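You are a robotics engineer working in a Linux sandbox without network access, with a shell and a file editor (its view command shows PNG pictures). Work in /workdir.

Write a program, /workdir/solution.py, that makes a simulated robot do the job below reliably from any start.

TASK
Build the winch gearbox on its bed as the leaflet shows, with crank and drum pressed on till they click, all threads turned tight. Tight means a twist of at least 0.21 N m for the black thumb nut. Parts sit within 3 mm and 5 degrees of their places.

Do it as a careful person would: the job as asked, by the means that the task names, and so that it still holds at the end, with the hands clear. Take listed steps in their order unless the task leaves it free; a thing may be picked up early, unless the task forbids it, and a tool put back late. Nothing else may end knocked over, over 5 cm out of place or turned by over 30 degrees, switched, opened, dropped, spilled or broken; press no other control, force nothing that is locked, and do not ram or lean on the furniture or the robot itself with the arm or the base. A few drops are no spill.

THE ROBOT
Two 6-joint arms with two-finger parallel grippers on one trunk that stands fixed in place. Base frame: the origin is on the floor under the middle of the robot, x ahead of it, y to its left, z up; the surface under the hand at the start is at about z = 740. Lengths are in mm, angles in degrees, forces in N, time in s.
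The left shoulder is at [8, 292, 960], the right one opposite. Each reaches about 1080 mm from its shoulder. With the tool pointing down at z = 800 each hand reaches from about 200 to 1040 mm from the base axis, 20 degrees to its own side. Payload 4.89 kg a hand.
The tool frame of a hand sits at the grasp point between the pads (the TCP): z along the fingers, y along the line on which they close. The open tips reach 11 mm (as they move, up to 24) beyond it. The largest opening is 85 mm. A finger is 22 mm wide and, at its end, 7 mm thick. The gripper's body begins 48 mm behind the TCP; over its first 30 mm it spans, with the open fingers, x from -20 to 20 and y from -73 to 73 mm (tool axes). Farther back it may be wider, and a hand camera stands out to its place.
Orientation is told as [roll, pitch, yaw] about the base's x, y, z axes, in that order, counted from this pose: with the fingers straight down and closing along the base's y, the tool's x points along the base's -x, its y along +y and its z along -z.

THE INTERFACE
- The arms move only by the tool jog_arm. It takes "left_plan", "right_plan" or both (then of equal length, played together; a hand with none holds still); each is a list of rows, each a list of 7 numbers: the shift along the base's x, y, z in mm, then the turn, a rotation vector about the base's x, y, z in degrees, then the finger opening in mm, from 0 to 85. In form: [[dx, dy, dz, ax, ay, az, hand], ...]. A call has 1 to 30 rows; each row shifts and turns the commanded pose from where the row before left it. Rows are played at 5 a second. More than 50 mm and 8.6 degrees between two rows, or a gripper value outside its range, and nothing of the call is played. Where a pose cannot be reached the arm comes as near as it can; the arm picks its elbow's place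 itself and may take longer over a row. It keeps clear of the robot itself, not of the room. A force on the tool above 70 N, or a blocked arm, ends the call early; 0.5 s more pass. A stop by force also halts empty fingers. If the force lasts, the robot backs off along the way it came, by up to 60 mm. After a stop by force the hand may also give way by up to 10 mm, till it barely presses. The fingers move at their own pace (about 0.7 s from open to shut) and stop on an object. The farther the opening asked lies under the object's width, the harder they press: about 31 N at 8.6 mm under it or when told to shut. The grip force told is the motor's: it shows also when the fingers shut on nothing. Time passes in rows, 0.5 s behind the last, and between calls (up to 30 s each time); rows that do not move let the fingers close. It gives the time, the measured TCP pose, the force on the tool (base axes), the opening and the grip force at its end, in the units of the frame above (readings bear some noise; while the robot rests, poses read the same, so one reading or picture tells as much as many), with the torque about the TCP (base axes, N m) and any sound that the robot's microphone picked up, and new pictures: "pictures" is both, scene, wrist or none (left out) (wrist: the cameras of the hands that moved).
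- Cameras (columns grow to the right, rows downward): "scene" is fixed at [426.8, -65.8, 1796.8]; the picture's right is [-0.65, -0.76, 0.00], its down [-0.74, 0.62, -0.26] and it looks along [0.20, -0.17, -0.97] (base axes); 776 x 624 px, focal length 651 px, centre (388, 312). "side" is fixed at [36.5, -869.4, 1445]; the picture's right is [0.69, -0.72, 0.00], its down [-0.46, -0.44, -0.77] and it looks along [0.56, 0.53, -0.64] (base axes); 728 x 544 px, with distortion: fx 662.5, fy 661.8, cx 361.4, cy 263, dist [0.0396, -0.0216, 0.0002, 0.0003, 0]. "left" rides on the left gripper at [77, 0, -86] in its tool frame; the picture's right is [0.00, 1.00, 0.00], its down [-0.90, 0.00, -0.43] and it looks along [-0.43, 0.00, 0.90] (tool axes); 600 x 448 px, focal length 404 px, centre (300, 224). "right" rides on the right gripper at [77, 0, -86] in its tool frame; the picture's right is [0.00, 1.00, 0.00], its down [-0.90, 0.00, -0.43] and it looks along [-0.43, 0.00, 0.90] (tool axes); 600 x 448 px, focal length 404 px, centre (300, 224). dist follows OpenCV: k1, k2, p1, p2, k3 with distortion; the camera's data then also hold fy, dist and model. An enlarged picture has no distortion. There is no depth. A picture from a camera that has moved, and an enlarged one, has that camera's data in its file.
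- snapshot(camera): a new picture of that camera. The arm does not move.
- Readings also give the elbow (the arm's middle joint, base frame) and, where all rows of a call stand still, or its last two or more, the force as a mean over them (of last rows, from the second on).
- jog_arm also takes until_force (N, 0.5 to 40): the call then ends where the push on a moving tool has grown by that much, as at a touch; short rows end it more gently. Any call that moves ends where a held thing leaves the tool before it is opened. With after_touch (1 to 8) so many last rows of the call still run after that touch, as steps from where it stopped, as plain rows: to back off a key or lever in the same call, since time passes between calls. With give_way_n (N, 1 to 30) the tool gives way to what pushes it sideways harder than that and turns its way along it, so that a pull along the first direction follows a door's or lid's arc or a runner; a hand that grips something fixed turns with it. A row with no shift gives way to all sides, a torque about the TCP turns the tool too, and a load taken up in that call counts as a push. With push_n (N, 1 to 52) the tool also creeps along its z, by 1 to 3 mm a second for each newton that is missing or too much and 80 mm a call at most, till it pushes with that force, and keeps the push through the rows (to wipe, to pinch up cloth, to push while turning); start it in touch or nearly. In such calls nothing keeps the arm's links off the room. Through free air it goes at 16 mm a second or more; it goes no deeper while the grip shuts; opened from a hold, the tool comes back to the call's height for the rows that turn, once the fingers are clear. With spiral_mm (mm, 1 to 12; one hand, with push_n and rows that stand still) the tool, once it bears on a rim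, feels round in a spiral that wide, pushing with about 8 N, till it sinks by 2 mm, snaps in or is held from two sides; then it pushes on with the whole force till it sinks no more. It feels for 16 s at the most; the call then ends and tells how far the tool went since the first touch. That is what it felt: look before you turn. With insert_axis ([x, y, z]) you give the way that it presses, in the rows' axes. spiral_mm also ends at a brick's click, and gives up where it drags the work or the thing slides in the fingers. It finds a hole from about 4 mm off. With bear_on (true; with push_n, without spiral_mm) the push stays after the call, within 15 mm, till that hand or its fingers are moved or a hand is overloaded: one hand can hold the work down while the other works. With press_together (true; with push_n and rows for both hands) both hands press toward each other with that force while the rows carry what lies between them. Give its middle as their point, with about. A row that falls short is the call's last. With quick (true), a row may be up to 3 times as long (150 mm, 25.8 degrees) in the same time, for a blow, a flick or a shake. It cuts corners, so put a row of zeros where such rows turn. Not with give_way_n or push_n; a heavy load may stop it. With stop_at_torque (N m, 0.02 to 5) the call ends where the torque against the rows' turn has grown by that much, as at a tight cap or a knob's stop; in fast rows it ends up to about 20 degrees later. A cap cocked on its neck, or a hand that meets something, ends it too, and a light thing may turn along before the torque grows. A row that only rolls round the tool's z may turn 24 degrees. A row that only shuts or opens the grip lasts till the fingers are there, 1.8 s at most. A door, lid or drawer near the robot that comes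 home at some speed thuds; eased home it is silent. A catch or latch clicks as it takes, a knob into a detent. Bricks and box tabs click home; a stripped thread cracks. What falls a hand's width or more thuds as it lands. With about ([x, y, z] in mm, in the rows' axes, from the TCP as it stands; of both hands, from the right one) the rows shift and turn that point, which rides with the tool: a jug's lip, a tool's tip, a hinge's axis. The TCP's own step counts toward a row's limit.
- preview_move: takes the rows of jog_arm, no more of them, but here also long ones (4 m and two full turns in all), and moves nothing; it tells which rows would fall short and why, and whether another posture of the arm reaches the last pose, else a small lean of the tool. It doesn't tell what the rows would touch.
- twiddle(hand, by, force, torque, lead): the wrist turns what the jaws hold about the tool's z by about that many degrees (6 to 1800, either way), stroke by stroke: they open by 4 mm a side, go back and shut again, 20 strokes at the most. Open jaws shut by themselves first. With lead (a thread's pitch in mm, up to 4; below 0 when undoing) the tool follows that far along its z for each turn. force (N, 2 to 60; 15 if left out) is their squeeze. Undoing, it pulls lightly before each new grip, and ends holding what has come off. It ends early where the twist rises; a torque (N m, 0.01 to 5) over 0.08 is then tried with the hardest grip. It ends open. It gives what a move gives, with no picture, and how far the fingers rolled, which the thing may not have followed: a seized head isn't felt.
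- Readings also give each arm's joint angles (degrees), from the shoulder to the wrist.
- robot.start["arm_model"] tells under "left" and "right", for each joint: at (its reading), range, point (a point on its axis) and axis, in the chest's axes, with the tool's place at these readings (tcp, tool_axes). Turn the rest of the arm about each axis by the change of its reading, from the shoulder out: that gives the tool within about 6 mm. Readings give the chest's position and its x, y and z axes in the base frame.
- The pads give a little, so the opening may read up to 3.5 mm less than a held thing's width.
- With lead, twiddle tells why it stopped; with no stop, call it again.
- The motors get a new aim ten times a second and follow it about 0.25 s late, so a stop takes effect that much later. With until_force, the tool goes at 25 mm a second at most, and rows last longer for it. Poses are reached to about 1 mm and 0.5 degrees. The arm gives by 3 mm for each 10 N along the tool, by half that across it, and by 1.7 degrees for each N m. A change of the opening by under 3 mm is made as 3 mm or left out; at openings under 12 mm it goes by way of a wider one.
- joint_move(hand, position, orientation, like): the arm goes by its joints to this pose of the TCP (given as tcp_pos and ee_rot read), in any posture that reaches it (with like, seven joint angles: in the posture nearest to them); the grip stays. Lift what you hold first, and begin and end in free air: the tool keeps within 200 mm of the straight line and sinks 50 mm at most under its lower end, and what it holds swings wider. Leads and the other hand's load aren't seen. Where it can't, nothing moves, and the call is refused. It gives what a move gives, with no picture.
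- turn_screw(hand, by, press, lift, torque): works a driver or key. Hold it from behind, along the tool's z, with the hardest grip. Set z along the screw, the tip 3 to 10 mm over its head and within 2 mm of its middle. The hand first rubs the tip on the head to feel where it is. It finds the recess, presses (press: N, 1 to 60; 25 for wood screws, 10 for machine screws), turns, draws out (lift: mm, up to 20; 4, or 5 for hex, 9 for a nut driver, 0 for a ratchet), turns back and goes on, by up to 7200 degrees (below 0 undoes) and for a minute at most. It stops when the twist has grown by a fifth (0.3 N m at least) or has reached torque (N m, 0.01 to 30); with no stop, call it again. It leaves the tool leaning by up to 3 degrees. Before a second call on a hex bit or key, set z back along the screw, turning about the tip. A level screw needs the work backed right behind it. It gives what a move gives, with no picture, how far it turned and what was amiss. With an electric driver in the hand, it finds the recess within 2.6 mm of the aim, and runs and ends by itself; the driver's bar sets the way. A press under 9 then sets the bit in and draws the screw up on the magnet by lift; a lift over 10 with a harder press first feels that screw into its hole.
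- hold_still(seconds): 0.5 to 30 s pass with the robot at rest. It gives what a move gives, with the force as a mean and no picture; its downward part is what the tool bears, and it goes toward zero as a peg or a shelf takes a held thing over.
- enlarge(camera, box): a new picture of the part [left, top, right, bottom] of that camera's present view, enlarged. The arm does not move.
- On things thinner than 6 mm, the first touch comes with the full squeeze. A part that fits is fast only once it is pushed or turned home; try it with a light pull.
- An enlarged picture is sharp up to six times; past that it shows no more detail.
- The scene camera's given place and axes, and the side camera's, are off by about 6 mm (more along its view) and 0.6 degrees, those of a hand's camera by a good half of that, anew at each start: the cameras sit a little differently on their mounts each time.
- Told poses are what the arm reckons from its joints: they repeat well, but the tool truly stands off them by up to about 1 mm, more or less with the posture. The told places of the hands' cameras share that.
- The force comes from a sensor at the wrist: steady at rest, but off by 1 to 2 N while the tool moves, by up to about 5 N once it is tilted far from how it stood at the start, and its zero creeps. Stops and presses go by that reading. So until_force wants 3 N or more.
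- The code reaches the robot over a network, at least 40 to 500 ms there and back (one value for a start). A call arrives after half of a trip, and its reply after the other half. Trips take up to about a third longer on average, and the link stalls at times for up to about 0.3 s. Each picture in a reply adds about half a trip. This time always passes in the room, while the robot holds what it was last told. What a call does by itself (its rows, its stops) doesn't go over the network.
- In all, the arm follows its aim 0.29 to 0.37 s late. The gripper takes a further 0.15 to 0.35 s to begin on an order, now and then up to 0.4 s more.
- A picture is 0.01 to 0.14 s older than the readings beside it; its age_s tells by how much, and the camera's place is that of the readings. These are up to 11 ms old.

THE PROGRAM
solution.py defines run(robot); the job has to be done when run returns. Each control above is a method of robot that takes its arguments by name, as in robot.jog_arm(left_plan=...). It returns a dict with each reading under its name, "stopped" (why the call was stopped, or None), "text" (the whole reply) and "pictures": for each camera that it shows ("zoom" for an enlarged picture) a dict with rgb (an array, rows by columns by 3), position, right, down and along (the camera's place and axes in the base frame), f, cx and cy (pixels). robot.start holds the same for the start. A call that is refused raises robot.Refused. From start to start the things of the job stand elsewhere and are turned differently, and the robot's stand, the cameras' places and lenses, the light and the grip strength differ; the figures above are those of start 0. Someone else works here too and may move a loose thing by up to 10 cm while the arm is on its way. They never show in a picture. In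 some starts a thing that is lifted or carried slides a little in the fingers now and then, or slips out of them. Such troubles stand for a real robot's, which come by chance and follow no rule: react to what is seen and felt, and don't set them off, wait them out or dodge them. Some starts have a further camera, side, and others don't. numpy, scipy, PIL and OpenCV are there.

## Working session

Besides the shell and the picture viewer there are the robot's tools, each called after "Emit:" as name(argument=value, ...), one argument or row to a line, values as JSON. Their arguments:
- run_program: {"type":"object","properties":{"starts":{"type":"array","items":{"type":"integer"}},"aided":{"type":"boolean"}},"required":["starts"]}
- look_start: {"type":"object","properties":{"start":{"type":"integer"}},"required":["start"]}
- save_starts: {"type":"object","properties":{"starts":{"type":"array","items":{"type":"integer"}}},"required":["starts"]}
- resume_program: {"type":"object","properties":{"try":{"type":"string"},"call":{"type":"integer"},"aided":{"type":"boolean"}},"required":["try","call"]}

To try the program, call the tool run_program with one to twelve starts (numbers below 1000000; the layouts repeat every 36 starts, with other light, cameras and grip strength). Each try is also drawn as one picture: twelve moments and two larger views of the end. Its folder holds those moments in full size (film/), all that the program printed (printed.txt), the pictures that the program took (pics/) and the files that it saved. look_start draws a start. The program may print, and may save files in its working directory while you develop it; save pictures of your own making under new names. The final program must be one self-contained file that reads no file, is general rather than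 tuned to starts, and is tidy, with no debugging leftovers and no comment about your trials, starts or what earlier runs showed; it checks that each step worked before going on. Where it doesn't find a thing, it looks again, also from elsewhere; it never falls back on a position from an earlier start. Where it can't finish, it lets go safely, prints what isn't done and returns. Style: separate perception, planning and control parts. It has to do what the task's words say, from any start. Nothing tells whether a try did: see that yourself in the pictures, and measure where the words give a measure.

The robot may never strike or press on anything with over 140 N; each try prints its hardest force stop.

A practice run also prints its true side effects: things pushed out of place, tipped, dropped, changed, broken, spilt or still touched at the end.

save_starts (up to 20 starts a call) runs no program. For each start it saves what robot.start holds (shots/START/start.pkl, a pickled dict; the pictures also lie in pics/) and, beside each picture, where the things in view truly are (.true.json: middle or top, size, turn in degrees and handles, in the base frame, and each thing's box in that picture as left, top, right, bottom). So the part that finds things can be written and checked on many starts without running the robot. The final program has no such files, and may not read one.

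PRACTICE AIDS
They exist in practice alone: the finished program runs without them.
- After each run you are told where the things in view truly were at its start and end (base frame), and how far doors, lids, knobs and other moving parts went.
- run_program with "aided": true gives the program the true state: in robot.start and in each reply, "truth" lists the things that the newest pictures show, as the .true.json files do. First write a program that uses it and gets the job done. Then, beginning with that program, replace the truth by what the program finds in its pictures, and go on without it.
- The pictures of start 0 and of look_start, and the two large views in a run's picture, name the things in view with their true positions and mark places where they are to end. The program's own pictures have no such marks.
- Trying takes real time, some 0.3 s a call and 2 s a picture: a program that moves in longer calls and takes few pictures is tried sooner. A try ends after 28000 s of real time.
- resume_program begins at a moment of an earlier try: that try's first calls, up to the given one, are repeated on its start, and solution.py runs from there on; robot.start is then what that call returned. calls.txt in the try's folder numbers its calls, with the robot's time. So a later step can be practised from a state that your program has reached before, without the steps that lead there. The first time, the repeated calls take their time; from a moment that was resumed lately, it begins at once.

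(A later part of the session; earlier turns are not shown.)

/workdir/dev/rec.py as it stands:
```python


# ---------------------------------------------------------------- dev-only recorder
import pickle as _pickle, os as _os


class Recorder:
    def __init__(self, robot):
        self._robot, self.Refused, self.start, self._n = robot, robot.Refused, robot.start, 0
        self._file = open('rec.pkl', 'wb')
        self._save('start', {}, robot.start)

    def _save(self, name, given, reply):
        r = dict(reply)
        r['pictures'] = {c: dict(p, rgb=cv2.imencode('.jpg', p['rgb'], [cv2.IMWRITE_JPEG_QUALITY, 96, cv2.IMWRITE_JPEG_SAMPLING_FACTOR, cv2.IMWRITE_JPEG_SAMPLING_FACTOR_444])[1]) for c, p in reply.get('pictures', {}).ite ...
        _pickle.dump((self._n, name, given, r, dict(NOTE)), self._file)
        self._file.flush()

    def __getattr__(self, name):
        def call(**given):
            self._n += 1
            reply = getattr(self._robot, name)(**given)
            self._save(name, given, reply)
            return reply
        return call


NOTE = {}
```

```bash
cd /workdir/dev && python3 t_rec.py 019 2>&1 | sed 's/ est\[/ e[/; s/DONEx1/OK/; s/notseat/ns/g' | cut -c1-170
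```

```text
== 019_start36
 182 drum gear    from[57, 0, 86] true([-321, 109, 17], 0) e[([-321, 109, 17], 0)] -> OK
 218 bridge       from[0, 0, 95] true([8, 68, 4], 0) e[([9, 68, 4], 0)] -> ns OK
 289 thumb nut    from[108, 0, 99] true([106, 2, 87], 26) e[] -> ns met thumb nut 2, drum, crank end, 3 to do, cpu 101, t 1864x1
== 019_start39
 115 short spacer from[44, -60, 64] true([54, -88, 5], 0) e[([55, -88, 5], 0)] -> OK
 147 long spacer  from[160, 87, 18] true([193, 105, 10], 0) e[([194, 105, 10], 0)] -> OK
 179 crank pinion from[-57, 0, 82] true([-21, -78, 11], 99) e[([-20, -78, 12], 99)] -> ns OK
 243 double gear  from[-19, 0, 88] true([-80, 65, 16], 15) e[([-80, 65, 16], 20)] -> ns OK
 314 drum gear    from[7, 50, 78] true([-26, 77, 17], 0) e[([-26, 77, 18], 0)] -> OK
 346 bridge       from[-1, 8, 95] true([7, 39, 16], 0) e[([6, 39, 16], 0)] -> ns OK
 397 thumb nut    from[-107, 0, 94] true([-148, -47, 15], 90) e[([-153, -46, 15], 90)] -> ns OK
 491 thumb nut    from[102, -46, 91] true([94, -92, 7], 0) e[([95, -91, 7], 0)] -> OK
 684 crank        from[207, 217, 50] true([226, 213, 10], 90) e[([214, 219, 12], 90)] -> nowayx2 crank end, 1 to do, cpu 307, t 2262x1
== 019_start41
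 87 axle         from[19, 0, 44] true([19, 0, 42], 0) est -> OK
 111 short spacer from[98, 71, 39] true([140, 73, 5], 0) e[([140, 74, 5], 0)] -> OK
 144 long spacer  from[57, 0, 86] true([57, 0, 40], 0) est -> OK
 155 crank pinion from[-284, -169, 18] true([-326, -138, 27], 0) e[([-326, -138, 27], 0)] -> OK
 189 double gear  from[-18, -94, 47] true([-32, -103, 9], 0) e[([-31, -104, 9], 0)] -> OK
 222 double gear  from[-103, 80, 30] true([-111, 71, 9], 0) e[([-111, 72, 9], 0)] -> OK
 267 bridge       from[-1, 8, 95] true([-1, 86, 4], 180) e[([0, 86, 4], 0)] -> ns OK
 306 thumb nut    from[-8, -114, 18] true([44, -127, 7], 0) e[([45, -127, 7], 0)] -> OK
 348 thumb nut    from[195, 36, 47] true([201, 42, 7], 0) e[([201, 43, 7], 0)] -> OK
 390 drum         from[144, -97, 19] true([272, 16, 14], 0) e[([273, 16, 14], 0)] -> OK
== 019_start47
 104 axle         from[57, 0, 41] true([157, -122, 4], 90) e[] -> ns OK
 156 short spacer from[19, 0, 86] true([85, 79, 5], 180) e[([86, 79, 5], 0)] -> ns OK
 197 long spacer  from[57, 1, 86] true([56, 0, 40], 0) est -> OK
 220 double gear  from[-19, 0, 94] true([-20, 0, 39], 0) e[([-38, -173, 9], 0)] -> ns OK
 259 double gear  from[19, 0, 84] true([16, 1, 76], 21) e[([17, 3, 75], 25)] -> ns OK
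 334 drum gear    from[-189, -96, 18] true([-216, -95, 17], 0) e[([-215, -94, 17], 0)] -> OK
 369 bridge       from[0, 0, 99] true([-2, -1, 65], 0) est -> OK
 381 thumb nut    from[-83, -59, 72] true([-108, -100, 7], 0) e[([-107, -99, 7], 0)] -> OK
 425 thumb nut    from[115, 1, 96] true([144, 14, 10], 27) e[] -> ns thumb nut 2, drum, crank end, 3 to do, cpu 89, t 1632x1
== 019_start48
 144 crank pinion from[-57, 0, 85] true([-57, 0, 57], 0) est -> OK
 156 double gear  from[-36, -41, 95] true([-48, -88, 9], 0) e[([-48, -88, 9], 0)] -> ns OK
 222 drum gear    from[57, 0, 87] true([57, -1, 67], 0) est -> OK
 233 bridge       from[8, 18, 95] true([12, 62, 4], 180) e[([13, 63, 4], 0)] -> ns nowayx10 bridge, thumb nut 1, thumb nut 2 end, 5 to do, cpu 181, t 995x1
== 019_start50
 87 axle         from[11, -20, 40] true([36, -57, 12], 73) e[([37, -56, 13], 72)] -> ns OK
 161 long spacer  from[235, 107, 18] true([251, 85, 7], 90) e[([252, 84, 8], 90)] -> OK
 215 crank pinion from[-57, -1, 81] true([-76, -51, 17], 114) e[([-76, -52, 19], 119)] -> ns OK
 279 double gear  from[-18, -42, 88] true([-19, -87, 9], 0) e[([-19, -88, 10], 0)] -> ns OK
 320 double gear  from[19, -1, 86] true([19, 0, 56], 5) est -> it sits 7 mm too high OK
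 350 drum gear    from[-310, 18, 18] true([-313, 71, 17], 0) e[([-312, 70, 18], 0)] -> OK
 387 bridge       from[0, 0, 98] true([-11, 119, 15], 177) e[([-12, 118, 16], 0)] -> ns gonex10 bridge, thumb nut 1, thumb nut 2 end, 5 to do, cpu 157, t 1403x1
== 019_start54
 63 axle         from[-100, -94, 17] true([-58, -1, 42], 0) e[([-114, -93, 4], 90)] -> OK
 95 axle         from[-144, -133, 18] true([-149, -130, 4], 90) e[([-148, -129, 4], 90)] -> OK
 155 short spacer from[56, 69, 47] true([94, 84, 5], 0) e[([95, 85, 5], 0)] -> OK
 196 long spacer  from[74, 41, 73] true([85, 71, 10], 0) e[([86, 71, 10], 0)] -> ns OK
 238 crank pinion from[-99, 1, 95] true([-209, -6, 11], 99) e[([-209, -6, 12], 99)] -> ns OK
 301 double gear  from[-43, -151, 17] true([-62, -183, 9], 0) e[([-62, -182, 9], 0)] -> OK
 361 drum gear    from[-200, -148, 18] true([-324, -140, 17], 0) e[([-323, -139, 17], 0)] -> OK
 399 bridge       from[0, 0, 98] true([0, -1, 65], 0) est -> OK
 410 thumb nut    from[77, -189, 18] true([105, -139, 15], 90) e[([105, -138, 15], 90)] -> stopped in row 5 (right hand): t OK
 428 thumb nut    from[121, -132, 37] true([99, -125, 15], 90) e[([99, -124, 15], 90)] -> OK
 513 drum         from[55, -109, 52] true([54, -119, 14], 0) e[([55, -119, 14], 0)] -> OK
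 551 crank        from[-51, -48, 62] true([-134, -144, 10], 90) e[([-137, -130, 12], 90)] -> OK
== 019_start56
 86 axle         from[18, -3, 40] true([110, -104, 4], 90) e[([111, -105, 4], 90)] -> ns OK
 166 crank pinion from[-53, -173, 18] true([-84, -185, 27], 0) e[([-84, -185, 27], 0)] -> OK
 198 double gear  from[-19, 0, 86] true([-19, 0, 39], 0) est -> OK
 210 double gear  from[19, -1, 85] true([46, -138, 9], 0) e[([47, -138, 9], 0)] -> ns OK
 252 drum gear    from[55, -7, 82] trueNone e[([49, -80, 17], 0)] -> ns OK
 293 bridge       from[-2, 21, 95] trueNone e[([-9, 65, 4], 0)] -> ns nowayx10 bridge, thumb nut 1, thumb nut 2 end, 5 to do, cpu 191, t 1218x1
== 019_start59
 63 axle         from[-58, -7, 40] true([-63, -63, 11], 75) e[([-64, -61, 12], 73)] -> ns OK
 106 axle         from[-70, -54, 31] true([-96, -56, 4], 90) e[([-96, -55, 4], 90)] -> metx3 nowayx8 axle 2, axle 3, axle 4, short sp end, 14 to do, cpu 384, t 966x1
== 019_start63
 123 long spacer  from[184, -77, 18] true([246, -66, 10], 0) e[([246, -67, 10], 0)] -> OK
 155 crank pinion from[-57, 0, 84] true([-62, -13, 92], 31) e[([-61, -14, 91], 31)] -> ns OK
 247 drum gear    from[26, -76, 57] true([18, -91, 17], 0) e[([19, -92, 18], 0)] -> OK
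 294 thumb nut    from[-195, 37, 53] true([-245, 44, 7], 0) e[([-245, 43, 7], 0)] -> OK
 336 thumb nut    from[207, 138, 18] true([247, 153, 7], 0) e[([248, 152, 7], 0)] -> OK
 378 drum         from[56, 0, 100] true([57, 0, 86], 0) est -> OK
 394 crank        from[-49, -74, 26] true([-47, -106, 17], 39) e[([-47, -93, 16], 35)] -> OK
== 019_start68
 63 axle         from[-116, -16, 95] true([-156, -28, 52], 0) e[] -> OK
 279 axle         from[-196, -93, 18] true([-220, -94, 30], 0) e[([-221, -95, 30], 0)] -> metx6 OK
 418 axle         from[20, 0, 49] true([58, 0, 42], 180) e[([3, 2, 16], 90)] -> ns OK
 480 axle         from[79, -54, 23] true([58, 0, 42], 180) e[([49, -97, 4], 90)] -> OK
 514 short spacer from[62, -92, 25] true([20, -1, 35], 180) e[([108, -112, 5], 0)] -> OK
 558 crank pinion from[-141, 28, 90] true([-56, 1, 57], 0) e[([-173, 38, 27], 0)] -> OK
 613 double gear  from[19, 0, 85] true([20, 0, 49], 0) est -> OK
 624 drum gear    from[-180, 51, 30] true([58, 0, 67], 0) e[([-219, 47, 17], 0)] -> OK
 658 bridge       from[0, 1, 99] true([1, -4, 85], 28) e[] -> ns OK
 783 thumb nut    from[-66, -103, 28] true([-43, -105, 7], 0) e[([-44, -105, 7], 0)] -> OK
 825 thumb nut    from[204, 3, 47] true([246, 5, 7], 0) e[([245, 6, 7], 0)] -> OK
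 867 drum         from[57, 0, 100] true([58, 0, 86], 0) est -> OK
== 019_start70
 63 axle         from[-65, -124, 33] true([-2, -138, 4], 90) e[([-1, -139, 4], 90)] -> OK
 107 axle         from[-16, -87, 19] true([-175, -124, 35], 0) e[([-110, -130, 4], 90)] -> gone stopped in row 5 (right hand): t OK
 162 axle         from[-50, -161, 25] true([-22, -175, 4], 90) e[([-21, -177, 4], 90)] -> OK
 195 axle         from[57, 1, 43] true([57, 2, 42], 0) est -> OK
 205 short spacer from[99, -154, 18] true([139, -181, 5], 0) e[([139, -182, 5], 0)] -> OK
 250 crank pinion from[-57, -24, 81] true([-57, -72, 27], 0) e[([-56, -73, 27], 0)] -> ns OK
 291 double gear  from[-56, -93, 51] true([-80, -88, 9], 0) e[([-79, -89, 9], 0)] -> OK
 332 double gear  from[-78, -101, 18] true([-123, -77, 9], 0) e[([-123, -78, 9], 0)] -> OK
 377 bridge       from[-1, 1, 99] true([0, 1, 65], 0) est -> OK
 388 thumb nut    from[7, 72, 21] true([70, 77, 7], 0) e[([70, 75, 7], 0)] -> OK
 432 thumb nut    from[242, 85, 18] true([269, 118, 7], 0) e[([268, 117, 7], 0)] -> OK
 474 drum         from[79, -96, 43] true([122, -87, 14], 0) e[([122, -88, 14], 0)] -> OK
 512 crank        from[13, -93, 18] true([46, -79, 17], 39) e[([36, -89, 16], 35)] -> OK
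```

```bash
cd /workdir; ls; wc -l src/*; cat mk.sh; ls dev; ls tries 2>/dev/null | tail -30
```

```text
dev
mk.sh
pics
runs
shots
solution.py
src
src_016
src_017
start0
  117 src/00_head.py
  203 src/10_kit.py
  234 src/20_views.py
  219 src/22_find.py
  171 src/24_fallen.py
  400 src/30_plan.py
  167 src/40_arm.py
  186 src/45_scout.py
  221 src/50_job.py
 1918 total
#!/bin/bash
# mk.sh [harness]: builds solution.py from src/, with a dev harness appended if one is named
cd /workdir
python3 - "$@" <<'PY'
import glob, sys
text = "\n\n".join(open(f).read().rstrip("\n") + "\n" for f in sorted(glob.glob("src/*.py")))
if len(sys.argv) > 1:
    text += open("dev/rec.py").read() + "\n" + open(sys.argv[1]).read()
open("solution.py", "w").write(text)
compile(text, "solution.py", "exec")
PY
bed.png
beds.pkl
cal009.pkl
cases.pkl
colours.py
ed.py
geo.py
h_carry.py
h_collect.py
h_drop.py
h_main.py
h_phys.py
layouts.py
load.py
mkcases.py
p5.py
parts.png
rec.py
replay.py
scenes0.png
scenes1.png
scenes2.png
scenes3.png
show.py
t.png
t2.png
t_axle.py
t_bridge.py
t_cal.py
t_cases.py
t_cplan.py
t_drops.py
t_exam.py
t_fallen.py
t_find.py
t_geo.py
t_geo2.py
t_geo3.py
t_held.py
t_moved.py
t_moves.py
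t_near.py
t_plan.py
t_rec.py
t_seat.py
t_seat2.py
t_show.py
t_show2.py
t_slide.py
t_survey.py
t_x.py
tl.sh
```

```bash
cd /workdir; cat src/00_head.py src/10_kit.py src/20_views.py
```

```text
"""Builds the winch gearbox on its bed, in the order of the leaflet.

Units are mm, degrees and N; places are in the robot's base frame unless said otherwise.
The file has five parts: geometry, the kit, perception, planning, and control.
"""
import copy
import itertools
from collections import Counter
from dataclasses import dataclass, field
from functools import cache

import cv2
import numpy as np
from scipy.optimize import least_squares
from scipy.spatial import ConvexHull
from scipy.spatial.transform import Rotation


class Trouble(Exception):
    """Something did not go as planned; the text says what."""


class Defeat(Exception):
    """The job cannot go on; the text says why."""


# ======================================================================================
# Geometry
# ======================================================================================

UP = np.array([0.0, 0.0, 1.0])
FINGERS_DOWN = np.diag([-1.0, 1.0, -1.0])


def turned(vector):
    """The rotation matrix of a rotation vector."""
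    return Rotation.from_rotvec(np.asarray(vector, float), degrees=True).as_matrix()


def heading(degrees):
    """The level unit vector at that angle from x."""
    a = np.radians(degrees)
    return np.stack([np.cos(a), np.sin(a), np.zeros_like(a)], -1)


def bearing(vector):
    return float(np.degrees(np.arctan2(vector[1], vector[0])))


def wrapped(angle, period=360.0):
    return (angle + period / 2) % period - period / 2


def circle(radius, z=0.0, count=24, x=0.0):
    return radius * heading(np.arange(count) * 360.0 / count) + [x, 0.0, z]


def grid(*axes):
    """All combinations of the given values, one per row."""
    return np.stack(np.meshgrid(*axes, indexing="ij"), -1).reshape(-1, len(axes)).astype(float)


@dataclass
class Pose:
    at: np.ndarray
    axes: np.ndarray = field(default_factory=lambda: np.eye(3))

    @staticmethod
    def level(at, yaw=0.0):
        return Pose(np.array(at, float), turned(UP * yaw))

    @property
    def yaw(self):
        return bearing(self.axes[:, 0])

    def __call__(self, points):
        return np.asarray(points, float) @ self.axes.T + self.at

    def __matmul__(self, other):
        return Pose(self(other.at), self.axes @ other.axes)

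    def inverse(self):
        return Pose(-self.axes.T @ self.at, self.axes.T)

    def shifted(self, by):
        return Pose(self.at + by, self.axes)


def box(low, high):
    return grid(*zip(low, high))


def cylinder(radius, bottom, top, x=0.0, count=20):
    return np.vstack([circle(radius, bottom, count, x), circle(radius, top, count, x)])


# A stance is a tool pose written as [x, y, z, roll, lean, yaw]. The lean is a turn about the
# line on which the fingers close; a positive one raises the hand camera.
ROLL, LEAN, YAW = 3, 4, 5


def tool_axes(stances):
    return Rotation.from_euler("xyz", np.asarray(stances)[..., 3:], degrees=True).as_matrix() @ FINGERS_DOWN


def tool_pose(stance):
    return Pose(np.array(stance[:3], float), tool_axes(stance))


def stance_of(pose):
    turn = pose.axes @ FINGERS_DOWN
    sines, cosines = [turn[2, 1], -turn[2, 0], turn[1, 0]], [turn[2, 2], np.hypot(*turn[2, 1:]), turn[0, 0]]
    return np.append(pose.at, np.degrees(np.arctan2(sines, cosines)))


def raised(stances, by):
    return np.asarray(stances, float) + [0, 0, by, 0, 0, 0]
# ======================================================================================
# The kit and the robot
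# ======================================================================================

@dataclass
class Girth:
    """A stretch of a part that the pads can hold from both sides."""
    width: float
    low: float
    high: float
    tips: float     # the best height for the finger tips
    x: float = 0.0


@dataclass(eq=False)
class Kind:
    """A kind of thing. A part's frame has z along its bore and its origin in the middle of its foot."""
    name: str
    colour: str
    bodies: list            # convex bodies that enclose it
    painted: list = None    # convex bodies that its colour fills, where these differ
    rings: list = ()        # round edges seen from above: (x, z, radius)
    girths: list = ()       # where it can be held; by the first to put it in
    period: float = 0.0     # the turn after which it looks the same; 0 for round parts
    sides: tuple = (0,)     # the turns of the hand from which it can be held
    mark: tuple = (2.3, 6)  # the radii at which its ends look dark and light, as bore and face do
    plain_top: bool = False     # whether only its foot has that mark
    toothed: bool = False
    reversible: bool = False    # whether it may go in upside down

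    @property
    def height(self):
        return max(body[:, 2].max() for body in self.painted or self.bodies)


@dataclass(eq=False)
class Thing:
    kind: Kind
    pose: Pose

    @property
    def middle(self):
        return self.pose(UP * self.kind.height / 2)

    @property
    def tilt(self):
        return np.degrees(np.arccos(np.clip(self.pose.axes[2, 2], -1, 1)))

    @property
    def upright(self):
        return self.tilt < 5

    def bodies(self):
        return [self.pose(body) for body in self.kind.bodies]

    def painted(self):
        return [self.pose(body) for body in self.kind.painted or self.kind.bodies]


def flipped(kind, pose):
    """The pose of the part turned upside down in its place."""
    return pose @ Pose(UP * kind.height, turned([180, 0, 0]))


# The bed's frame lies on the bench under its middle, with x from CRANK to DRUM.
SHAFTS = 38.1 * np.array([-1.5, -0.5, 0.5, 1.5])
POSTS = np.array([-108.25, 108.25])
PLATE_TOP, BUSH_TOP, POST_TOP, AXLE_TOP, STUD_TOP = 12.0, 30.0, 61.0, 72.0, 85.0
BUSH_RINGS = [(0, BUSH_TOP - 0.6, 10.0), (0, BUSH_TOP, 5.4), (0, BUSH_TOP - 1.3, 4.1)]
RACK_SLOTS = np.array([-45.0, -15.0, 15.0, 45.0])
RACK_FLOOR = 5.0


def spacer(name, colour, height):
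    rings = [(0, height - 0.4, 8.0), (0, height, 5.2), (0, height - 1.0, 4.2)]
    return Kind(name, colour, [cylinder(8, 0, height)], rings=rings, girths=[Girth(16, 0, height, 2.5)], reversible=True)


def shaft_rings(top):
    return [(0, top - 1.6, 7.6), (0, top, 6.1), (0, top, 4.3)]


def bridge_rings():
    holes = zip([*POSTS, *SHAFTS], [4.25, 4.25, 7.75, 4.25, 4.25, 7.75])
    return [ring for x, radius in holes for ring in ((x, 6.5, radius), (x, 8.0, radius + 1.5))]


WHEEL_RINGS = [(0, 8.0, 18.4), (0, 7.6, 22.0)]
WHEEL = Girth(54, 0, 8, 1)
AXLE = Kind("axle", "glint", [cylinder(4, 0, 60)], rings=[(0, 60, 2.6), (0, 58.6, 4.0)],
            girths=[Girth(8, 24, 58, 32)], reversible=True)
AXLE_END = Kind("axle end", "steel", [cylinder(3.6, 58.6, 60)])
SHORT_SPACER = spacer("short spacer", "blue", 10)
LONG_SPACER = spacer("long spacer", "orange", 20)
PINION = Kind("crank pinion", "yellow", [cylinder(15, 0, 9), cylinder(7.5, 9, 55)],
              [cylinder(12.5, 0, 8), cylinder(7.5, 8, 55)], shaft_rings(55),
              girths=[Girth(15, 11, 53, 28)], toothed=True)
DOUBLE_GEAR = Kind("double gear", "purple", [cylinder(27, 0, 8), cylinder(15, 8, 19)],
                   [cylinder(25, 0, 8), cylinder(13, 8, 19)], [(0, 19, 4.25), (0, 19, 9.2)] + WHEEL_RINGS,
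                   girths=[Girth(29, 9, 19, 10.5), WHEEL], toothed=True)
DRUM_GEAR = Kind("drum gear", "teal", [cylinder(27, 0, 8), cylinder(7.5, 8, 35)],
                 [cylinder(25, 0, 8), cylinder(7.5, 8, 35)], shaft_rings(35) + WHEEL_RINGS,
                 girths=[Girth(15, 11, 33, 12), WHEEL], toothed=True)
BRIDGE = Kind("bridge", "grey", [box([-124, -15, 0], [124, 15, 8])], [box([-124, -15, 7], [124, 15, 8])], bridge_rings(),
              girths=[Girth(30, 0, 8, -2, x) for x in (0, 50, -50, 85, -85)], period=180, reversible=True)
NUT = Kind("thumb nut", "black", [cylinder(14.8, 3, 14), cylinder(10, 0, 3)], rings=[(0, 14, 4.3), (0, 14, 14.5)],
           girths=[Girth(29, 3, 14, 3)], mark=(11, 6), plain_top=True)
CRANK_BODY = [cylinder(12, 0, 22), box([0, -6.5, 14], [32, 6.5, 20])]
CRANK = Kind("crank", "yellow", CRANK_BODY + [cylinder(5, 20, 40, x=26)], CRANK_BODY, [(0, 22, 11.7), (26, 39.5, 4.6)],
             girths=[Girth(24, 0, 22, 3), Girth(10, 24, 39, 25, x=26)],
             period=360, sides=(0, 180, 25, -25, 155, -155, 80, -80, 100, -100), mark=(4, 10.5), plain_top=True)
DRUM = Kind("drum", "teal", [cylinder(21, 0, 3), cylinder(13.5, 3, 25), cylinder(21, 25, 28)], rings=[(0, 28, 20.8)],
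            girths=[Girth(42, 24.4, 28, 1.5), Girth(42, 0, 3.6, 1.5)], mark=(4, 10.5), plain_top=True)

RACK = Kind("axle rack", "wood", [box([-62, -18, 0], [62, 18, 22])])
REST = Kind("bridge rest", "wood",
            [box([x - 7, -24, 0], [x + 7, 24, 12]) for x in (-82, 82)] + [box([-78, -5, 0], [78, 5, 4])])
# The leaflet's frame lies in the middle of its front edge, with x away from the reader.
LEAFLET = Kind("leaflet", "paper", [np.array([[x, y, z] for y in (-210, 210)
                                              for x, z in ((0, 0), (193, 0), (193, 265))], float)])
PLATE = Kind("bed", "slate", [box([-137, -43, 0], [137, 43, PLATE_TOP])])
BED = ([PLATE]
       + [Kind("bush", colour, [cylinder(10, PLATE_TOP, BUSH_TOP, x)])
          for x, colour in zip(SHAFTS, ("yellow", "grey", "grey", "teal"))]
       + [Kind("label", colour, [box([x - 27, -40, PLATE_TOP - 1], [x + 27, -21, PLATE_TOP])])
          for x, colour in ((-57, "yellow"), (57, "teal"))]
       + [Kind("screw", "steel", [cylinder(4.5, PLATE_TOP - 1, PLATE_TOP, x) + [0, y, 0]]) for x, y in grid([-126, 126], [-35, 35])]
       + [Kind("post", "steel", [cylinder(8, PLATE_TOP, POST_TOP, x), cylinder(4, POST_TOP, STUD_TOP, x)])
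          for x in POSTS])


@dataclass
class Seat:
    """Where a part belongs on the bed, with the heights of its foot on the way there."""
    title: str
    kind: Kind
    x: float
    entry: float          # where it meets its hole or pin
    rest: float           # how far it slides on
    home: float = None    # where it ends when screwed or pressed

    def pose(self, bed, z):
        return bed @ Pose.level([self.x, 0, z])


STEPS = ([Seat(f"axle {k + 1}", AXLE, x, BUSH_TOP, PLATE_TOP) for k, x in enumerate(SHAFTS)]
         + [Seat("short spacer", SHORT_SPACER, SHAFTS[2], AXLE_TOP, BUSH_TOP),
            Seat("long spacer", LONG_SPACER, SHAFTS[3], AXLE_TOP, BUSH_TOP),
            Seat("crank pinion", PINION, SHAFTS[0], AXLE_TOP, BUSH_TOP),
            Seat("first double gear", DOUBLE_GEAR, SHAFTS[1], AXLE_TOP, BUSH_TOP),
            Seat("second double gear", DOUBLE_GEAR, SHAFTS[2], AXLE_TOP, BUSH_TOP + 10),
            Seat("drum gear", DRUM_GEAR, SHAFTS[3], AXLE_TOP, BUSH_TOP + 20),
            Seat("bridge", BRIDGE, 0, STUD_TOP, POST_TOP)]
         + [Seat(f"thumb nut {k + 1}", NUT, x, STUD_TOP, 77, 69) for k, x in enumerate(POSTS)]
         + [Seat("drum", DRUM, SHAFTS[3], STUD_TOP, 72, 71), Seat("crank", CRANK, SHAFTS[0], STUD_TOP, 72, 71)])
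KIT = Counter(seat.kind for seat in STEPS)
THREAD_PITCH, NUT_TORQUE = 1.25, 0.3

# Hue, its spread, and the ranges of saturation and value, after white_balance.
COLOURS = {
    "blue": [(224, 26, (0.3, 2), (0.15, 2))],
    "orange": [(19, 9, (0.68, 2), (0.22, 2))],
    "yellow": [(49, 11, (0.58, 2), (0.3, 2))],
    "purple": [(322, 28, (0.14, 2), (0.1, 2))],
    "teal": [(165, 22, (0.25, 2), (0.12, 2))],
    "red": [(0, 12, (0.5, 2), (0.2, 2))],
    "black": [(0, 200, (-1, 0.28), (-1, 0.6)), (0, 200, (-1, 2), (-1, 0.17))],
    "grey": [(0, 200, (-1, 0.24), (0.38, 2))],
    "steel": [(0, 200, (-1, 0.3), (0.35, 2))],
    "glint": [(0, 200, (-1, 0.3), (0.35, 2))],
    "paper": [(0, 200, (-1, 0.2), (0.5, 2))],
    "slate": [(0, 200, (-1, 0.3), (0.15, 0.5))],
    "wood": [(30, 12, (0.24, 0.68), (0.2, 2))],
}

BENCH_TOP = 740.0
# Opposite corners, from the bed: of the bench, and of the builder's own part of it less a safe border.
BENCH_AREA = np.array([[-330.0, -1000.0, 0.0], [430.0, 900.0, 0.0]])
CARRY_AREA = np.array([[-240.0, -480.0, 0.0], [330.0, 350.0, 0.0]])
OTHER = {"left": "right", "right": "left"}
SHOULDERS = {"left": np.array([60.0, 420.0, 960.0]), "right": np.array([60.0, -420.0, 960.0])}
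WRIST_OFFSETS = {"left": -134.0, "right": 134.0}
UPPER_ARM, FOREARM, WRIST_LINK, HAND_LENGTH = 425.0, 392.2, 100.0, 242.0
PARKED = {"left": np.array([420.0, 480.0, 1120.0, 0, 0, 0]), "right": np.array([450.0, -600.0, 1120.0, 0, 0, 0])}
CAMERA_AT, CAMERA_TILT = np.array([77.0, 0.0, -86.0]), 25.5
FULL_OPENING, PAD_HALF_WIDTH, PAD_LENGTH = 85.0, 11.0, 37.0
WRIST_BODIES = [cylinder(42, -290, -80), box([58, -22, -133], [114, 22, -77]), box([30, -12, -125], [60, 12, -95])]


def tip_depth(opening):
    """How far the finger tips reach beyond the TCP."""
    return np.interp(opening, [0, 12, 25, 40, 60, 85], [24.0, 24.3, 23.9, 22.6, 19.0, 11.0])


def finger_bodies(opening, margin=0.0):
    """Pads, links and palm in the tool frame."""
    inner, tip = opening / 2 - margin, tip_depth(opening) + margin
    wide, span = PAD_HALF_WIDTH + margin, 63 + opening / 8
    pad = np.vstack([box([-wide, inner, tip], [wide, inner + 8 + 2 * margin, tip]),
                     box([-wide, inner, tip - 40], [wide, inner + 20 + 2 * margin, tip - 40])])
    link = np.vstack([box([-wide - 3, inner + 2, tip - 36], [wide + 3, inner + 28, tip - 36]),
                      box([-wide - 9, min(inner, 8), -55], [wide + 9, span, -55])])
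    return [body * [1, side, 1] for body in (pad, link) for side in (1, -1)] + [box([-21, -span, -80], [21, span, -48])]
# ======================================================================================
# Perception: pictures
# ======================================================================================

WOOD = np.array([140.0, 108.0, 72.0])
PALE = {"grey", "steel", "glint", "paper"}
LOOK_ALIKES = {"black": PALE | {"black", "slate"}, "grey": PALE, "steel": PALE, "glint": set(COLOURS) - {"slate", "wood"}}


def camera_pose(picture):
    axes = np.column_stack([picture["right"], picture["down"], picture["along"]])
    return Pose(np.array(picture["position"], float), Rotation.from_matrix(axes).as_matrix())


def project(picture, camera, points):
    local = (np.asarray(points, float) - camera.at) @ camera.axes
    return local[..., :2] / np.maximum(local[..., 2:], 1.0) * picture["f"] + [picture["cx"] - 0.5, picture["cy"] - 0.5]


def white_balance(rgb, otherwise):
    """Gains that give the bench top its known colour, if the picture shows enough of it."""
    hue, sat, val = cv2.split(cv2.cvtColor(rgb.astype(np.float32) / 255, cv2.COLOR_RGB2HSV))
    wood = (hue > 12) & (hue < 55) & (sat > 0.18) & (sat < 0.7) & (val > 0.2)
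    return WOOD / np.median(rgb[wood], 0) if wood.mean() > 0.15 else otherwise


def band(values, low, high, soft):
    """1 between low and high, fading to 0 over the given width at both ends."""
    return np.clip(np.minimum(values - low, high - values) / soft + 0.5, 0, 1)


def disc(radius):
    return cv2.getStructuringElement(cv2.MORPH_ELLIPSE, (2 * int(radius) + 1,) * 2)


class View:
    """A hand camera's picture. The mount is the camera's true pose in the frame of its told one;
    `fingers` holds the convex bodies of the hand."""

    def __init__(self, picture, mount, gains, fingers):
        self.picture, self.fingers, self._maps = picture, fingers, {}
        self.rgb = picture["rgb"].astype(np.float32) * np.float32(gains / 255)
        self.shape = self.rgb.shape[:2]
        self.remount(mount)

    def remount(self, mount):
        self.camera = camera_pose(self.picture) @ mount
        self.clear = 1 - self.outline(self.fingers).astype(np.float32)

    def project(self, points):
        return project(self.picture, self.camera, points)

    def on_plane(self, pixels, z):
        flat = (np.asarray(pixels, float) + 0.5 - [self.picture["cx"], self.picture["cy"]]) / self.picture["f"]
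        rays = np.concatenate([flat, np.ones_like(flat[..., :1])], -1) @ self.camera.axes.T
        return self.camera.at + rays * (z - self.camera.at[2]) / rays[..., 2:]

    def depth(self, points):
        return (points - self.camera.at) @ self.camera.axes[:, 2]

    def scale(self, point):
        """Pixels per mm at that place."""
        return self.picture["f"] / max(self.depth(point), 1.0)

    def bench_scale(self):
        return self.scale(self.on_plane(np.array(self.shape[::-1]) / 2, BENCH_TOP))

    def sample(self, image, points):
        pixels = self.project(points).astype(np.float32)
        rows = pixels.reshape(-1, pixels.shape[-2], 2)
        values = np.concatenate([cv2.remap(image, rows[k:k + 30000], None, cv2.INTER_LINEAR)
                                 for k in range(0, len(rows), 30000)])
        return values.reshape(pixels.shape[:-1] + image.shape[2:])

    def outline(self, bodies, window=None):
        """The mask of convex bodies, in the whole picture or in [left, top, right, bottom]."""
        left, top, right, bottom = window or (0, 0, self.shape[1], self.shape[0])
        mask = np.zeros((bottom - top, right - left), np.uint8)
        for body in bodies:
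            ahead = self.depth(body) - 25
            front = ahead > 0
            if front.any():
                share = ahead[front, None] / (ahead[front, None] - ahead[~front])
                cut = body[front, None] + share[..., None] * (body[~front] - body[front, None])
                pixels = self.project(np.vstack([body[front], cut.reshape(-1, 3)])) - [left, top]
                cv2.fillConvexPoly(mask, cv2.convexHull(np.round(pixels * 16).astype(np.int32)), 1, shift=4)
        return mask

    def less(self, things, margin=0.0, within=None):
        """This view with the things and a margin round them blanked out, and with all beyond the body `within`."""
        view = copy.copy(self)
        hidden = self.outline([body for thing in things for body in thing.bodies()])
        view.clear = self.clear * (1 - cv2.dilate(hidden, disc(margin * self.bench_scale())))
        if within is not None:
            view.clear *= self.outline([within])
        return view

    def less_misleading(self, things, part):
        """This view less the things that look like the part or stand before it."""
        alike = LOOK_ALIKES.get(part.kind.colour, {part.kind.colour})
        hidden = [body for thing in things for body in thing.bodies() if thing.kind.colour in alike
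                  or (body[:, 2].max() > part.middle[2] and self.depth(body.mean(0)) < self.depth(part.middle))]
        return self.less([Thing(Kind("hidden", "", hidden), Pose(np.zeros(3)))], 1.0)

    def smooth(self, sigma):
        """The picture's square root, blurred by so many pixels."""
        key = round(max(sigma, 0.6), 1)
        if key not in self._maps:
            self._maps[key] = cv2.GaussianBlur(np.sqrt(self.rgb), (0, 0), key)
        return self._maps[key]

    def colour(self, name):
        """How much each pixel looks like that colour, from 0 to 1. A glint must also be a narrow
        streak that is brighter than its surroundings."""
        if name not in self._maps:
            rgb = cv2.GaussianBlur(self.rgb, (0, 0), 0.7)
            hue, sat, val = cv2.split(cv2.cvtColor(rgb, cv2.COLOR_RGB2HSV))
            total = np.zeros(self.shape, np.float32)
            for middle, spread, sats, vals in COLOURS[name]:
                total = np.maximum(total, band(wrapped(hue - middle), -spread, spread, 6)
                                   * band(sat, *sats, 0.06) * band(val, *vals, 0.05))
            if name == "glint":
                rise = cv2.morphologyEx(rgb.min(2), cv2.MORPH_TOPHAT, disc(5 * self.bench_scale()))
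                total *= band(rise / (rgb.min(2) + 0.05), 0.27, 2, 0.1)
            self._maps[name] = total.astype(np.float32)
        return self._maps[name]


def climb(score, start, steps, rounds=4, reach=2):
    """Coarse-to-fine search for the values with the best score, which takes rows of values."""
    best, steps = np.array(start, float), np.array(steps, float)
    offsets = grid(*[np.arange(-reach, reach + 1) if step else [0] for step in steps])
    for _ in range(rounds):
        for _ in range(4):
            winner = offsets[np.argmax(score(best + offsets * steps))]
            best = best + winner * steps
            if np.abs(winner).max() < reach:
                break
        steps = steps / 2
    return best


# ======================================================================================
# Perception: fitting round edges
# ======================================================================================

class Rings:
    """The round edges (x, z, radius) of something in a given pose. It is tried out in other places
    by rows [dx, dy, dz, turn about its own z]."""

    def __init__(self, rings, pose, count=36):
        self.pose = pose
        self.points = np.vstack([circle(radius, z, count, x) for x, z, radius in rings])
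        self.normals = np.tile(circle(1.0, count=count), (len(rings), 1))

    def placed(self, rows, outward):
        points = self.points + outward * self.normals
        along, across = heading(rows[:, 3])[:, None], heading(rows[:, 3] + 90)[:, None]
        return self.pose(points[:, :1] * along + points[:, 1:2] * across + points[:, 2:] * UP) + rows[:, None, :3]

    def steps(self, view, rows, width, outward=0.0):
        """The colour step across each edge point; 0 where it is hidden."""
        outer, inner = self.placed(rows, outward + width), self.placed(rows, outward - width)
        image = view.smooth(0.6 * width * view.scale(self.pose.at))
        step = np.linalg.norm(view.sample(image, outer) - view.sample(image, inner), axis=-1)
        return step * (view.sample(view.clear, outer) > 0.99) * (view.sample(view.clear, inner) > 0.99)

    def score(self, view, rows, width=None):
        width = width or max(0.25, 0.7 / view.scale(self.pose.at))
        return np.sqrt(self.steps(view, rows, width) + 0.01).mean(-1)

    def support(self, view, row):
        """The share of the visible edge points at which the picture has its strongest step close by."""
        width = max(0.3, 0.8 / view.scale(self.pose.at))
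        steps = np.array([self.steps(view, row[None], width, k * width)[0] for k in range(-3, 4)])
        found = (np.abs(steps.argmax(0) - 3) <= 1) & (steps.max(0) > 0.025)
        return found.sum() / max(np.count_nonzero(steps[3]), 0.4 * len(found))

    def moved(self, row):
        return (self.pose @ Pose.level([0, 0, 0], row[3])).shifted(row[:3])


def fit_rings(view, rings, guess, reach, turning=False):
    """Shifts a pose sideways, and turns it if asked, till its rings lie on edges.
    Gives the pose and how well the picture supports it."""
    edges, step = Rings(rings, guess), max(0.5, reach / 12)
    swing = np.degrees(1.3 / np.abs(edges.points[:, 0]).max()) if turning else 0.0
    span = np.arange(-reach, reach + 0.01, step)
    rows = grid(span, span, [0], swing * np.arange(-3, 4) if turning else [0])
    row = rows[np.argmax(edges.score(view, rows, step))]
    row = climb(lambda rows: edges.score(view, rows), row, [step / 2, step / 2, 0, swing / 2])
    return edges.moved(row), edges.support(view, row)


def sight_on_pin(views, kind, pose, rises):
    """By which of the rises the part sits over this pose; None if it is not on that upright line."""
    edges, play, supports = Rings(kind.rings, pose), np.arange(-1.2, 1.3, 0.4), []
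    for rise in rises:
        rows = grid(play, play, [rise], np.arange(-9, 10, 3) if kind is CRANK else [0])
        row = rows[np.argmax(sum(edges.score(view, rows) for view in views))]
        supports.append(np.mean([edges.support(view, row) for view in views]) - 0.05 * np.linalg.norm(row[:2]))
    return rises[np.argmax(supports)] if max(supports) > 0.42 else None


def calibrate(views, bed, bed_known):
    """How the hand camera truly sits and, unless known, where the bed is, from views of its bushes."""
    row_of_bushes = [(x, z, radius) for x in SHAFTS for _, z, radius in BUSH_RINGS]
    values = np.zeros(10)
    weights = np.array([0.03] * 3 + [0.3] * 3 + ([100.0] * 4 if bed_known else [0.001, 0.001, 1.0, 0.001]))

    def poses(values):
        return Pose(values[:3], turned(values[3:6])), (bed @ Pose.level([0, 0, 0], values[9])).shifted(values[6:9])

    def misses(values):
        mount, place = poses(values)
        errors = [(project(view.picture, camera_pose(view.picture) @ mount, place([x, 0, BUSH_TOP])) - pixel)
                  / view.scale(bed.at) for view, x, pixel in sightings]
        return np.append(errors, weights * values)

    for reach in (15.0, 15.0, 2.0):
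        mount, place = poses(values)
        sightings = []
        for view in views:
            view.remount(mount)
            whole, _ = fit_rings(view, row_of_bushes, place, reach)
            for x in SHAFTS:
                bush, support = fit_rings(view, BUSH_RINGS, Pose.level(whole([x, 0, 0])), 2.5)
                if support > 0.42:
                    sightings.append((view, x, view.project(bush([0, 0, BUSH_TOP]))))
        fit = least_squares(misses, values, loss="soft_l1", f_scale=0.3)
        values = fit.x
    if len(sightings) < 2.5 * len(views) or np.median(np.abs(fit.fun[:-10])) > 0.3:
        raise Trouble("the bushes are not seen well enough")
    return poses(values)
```

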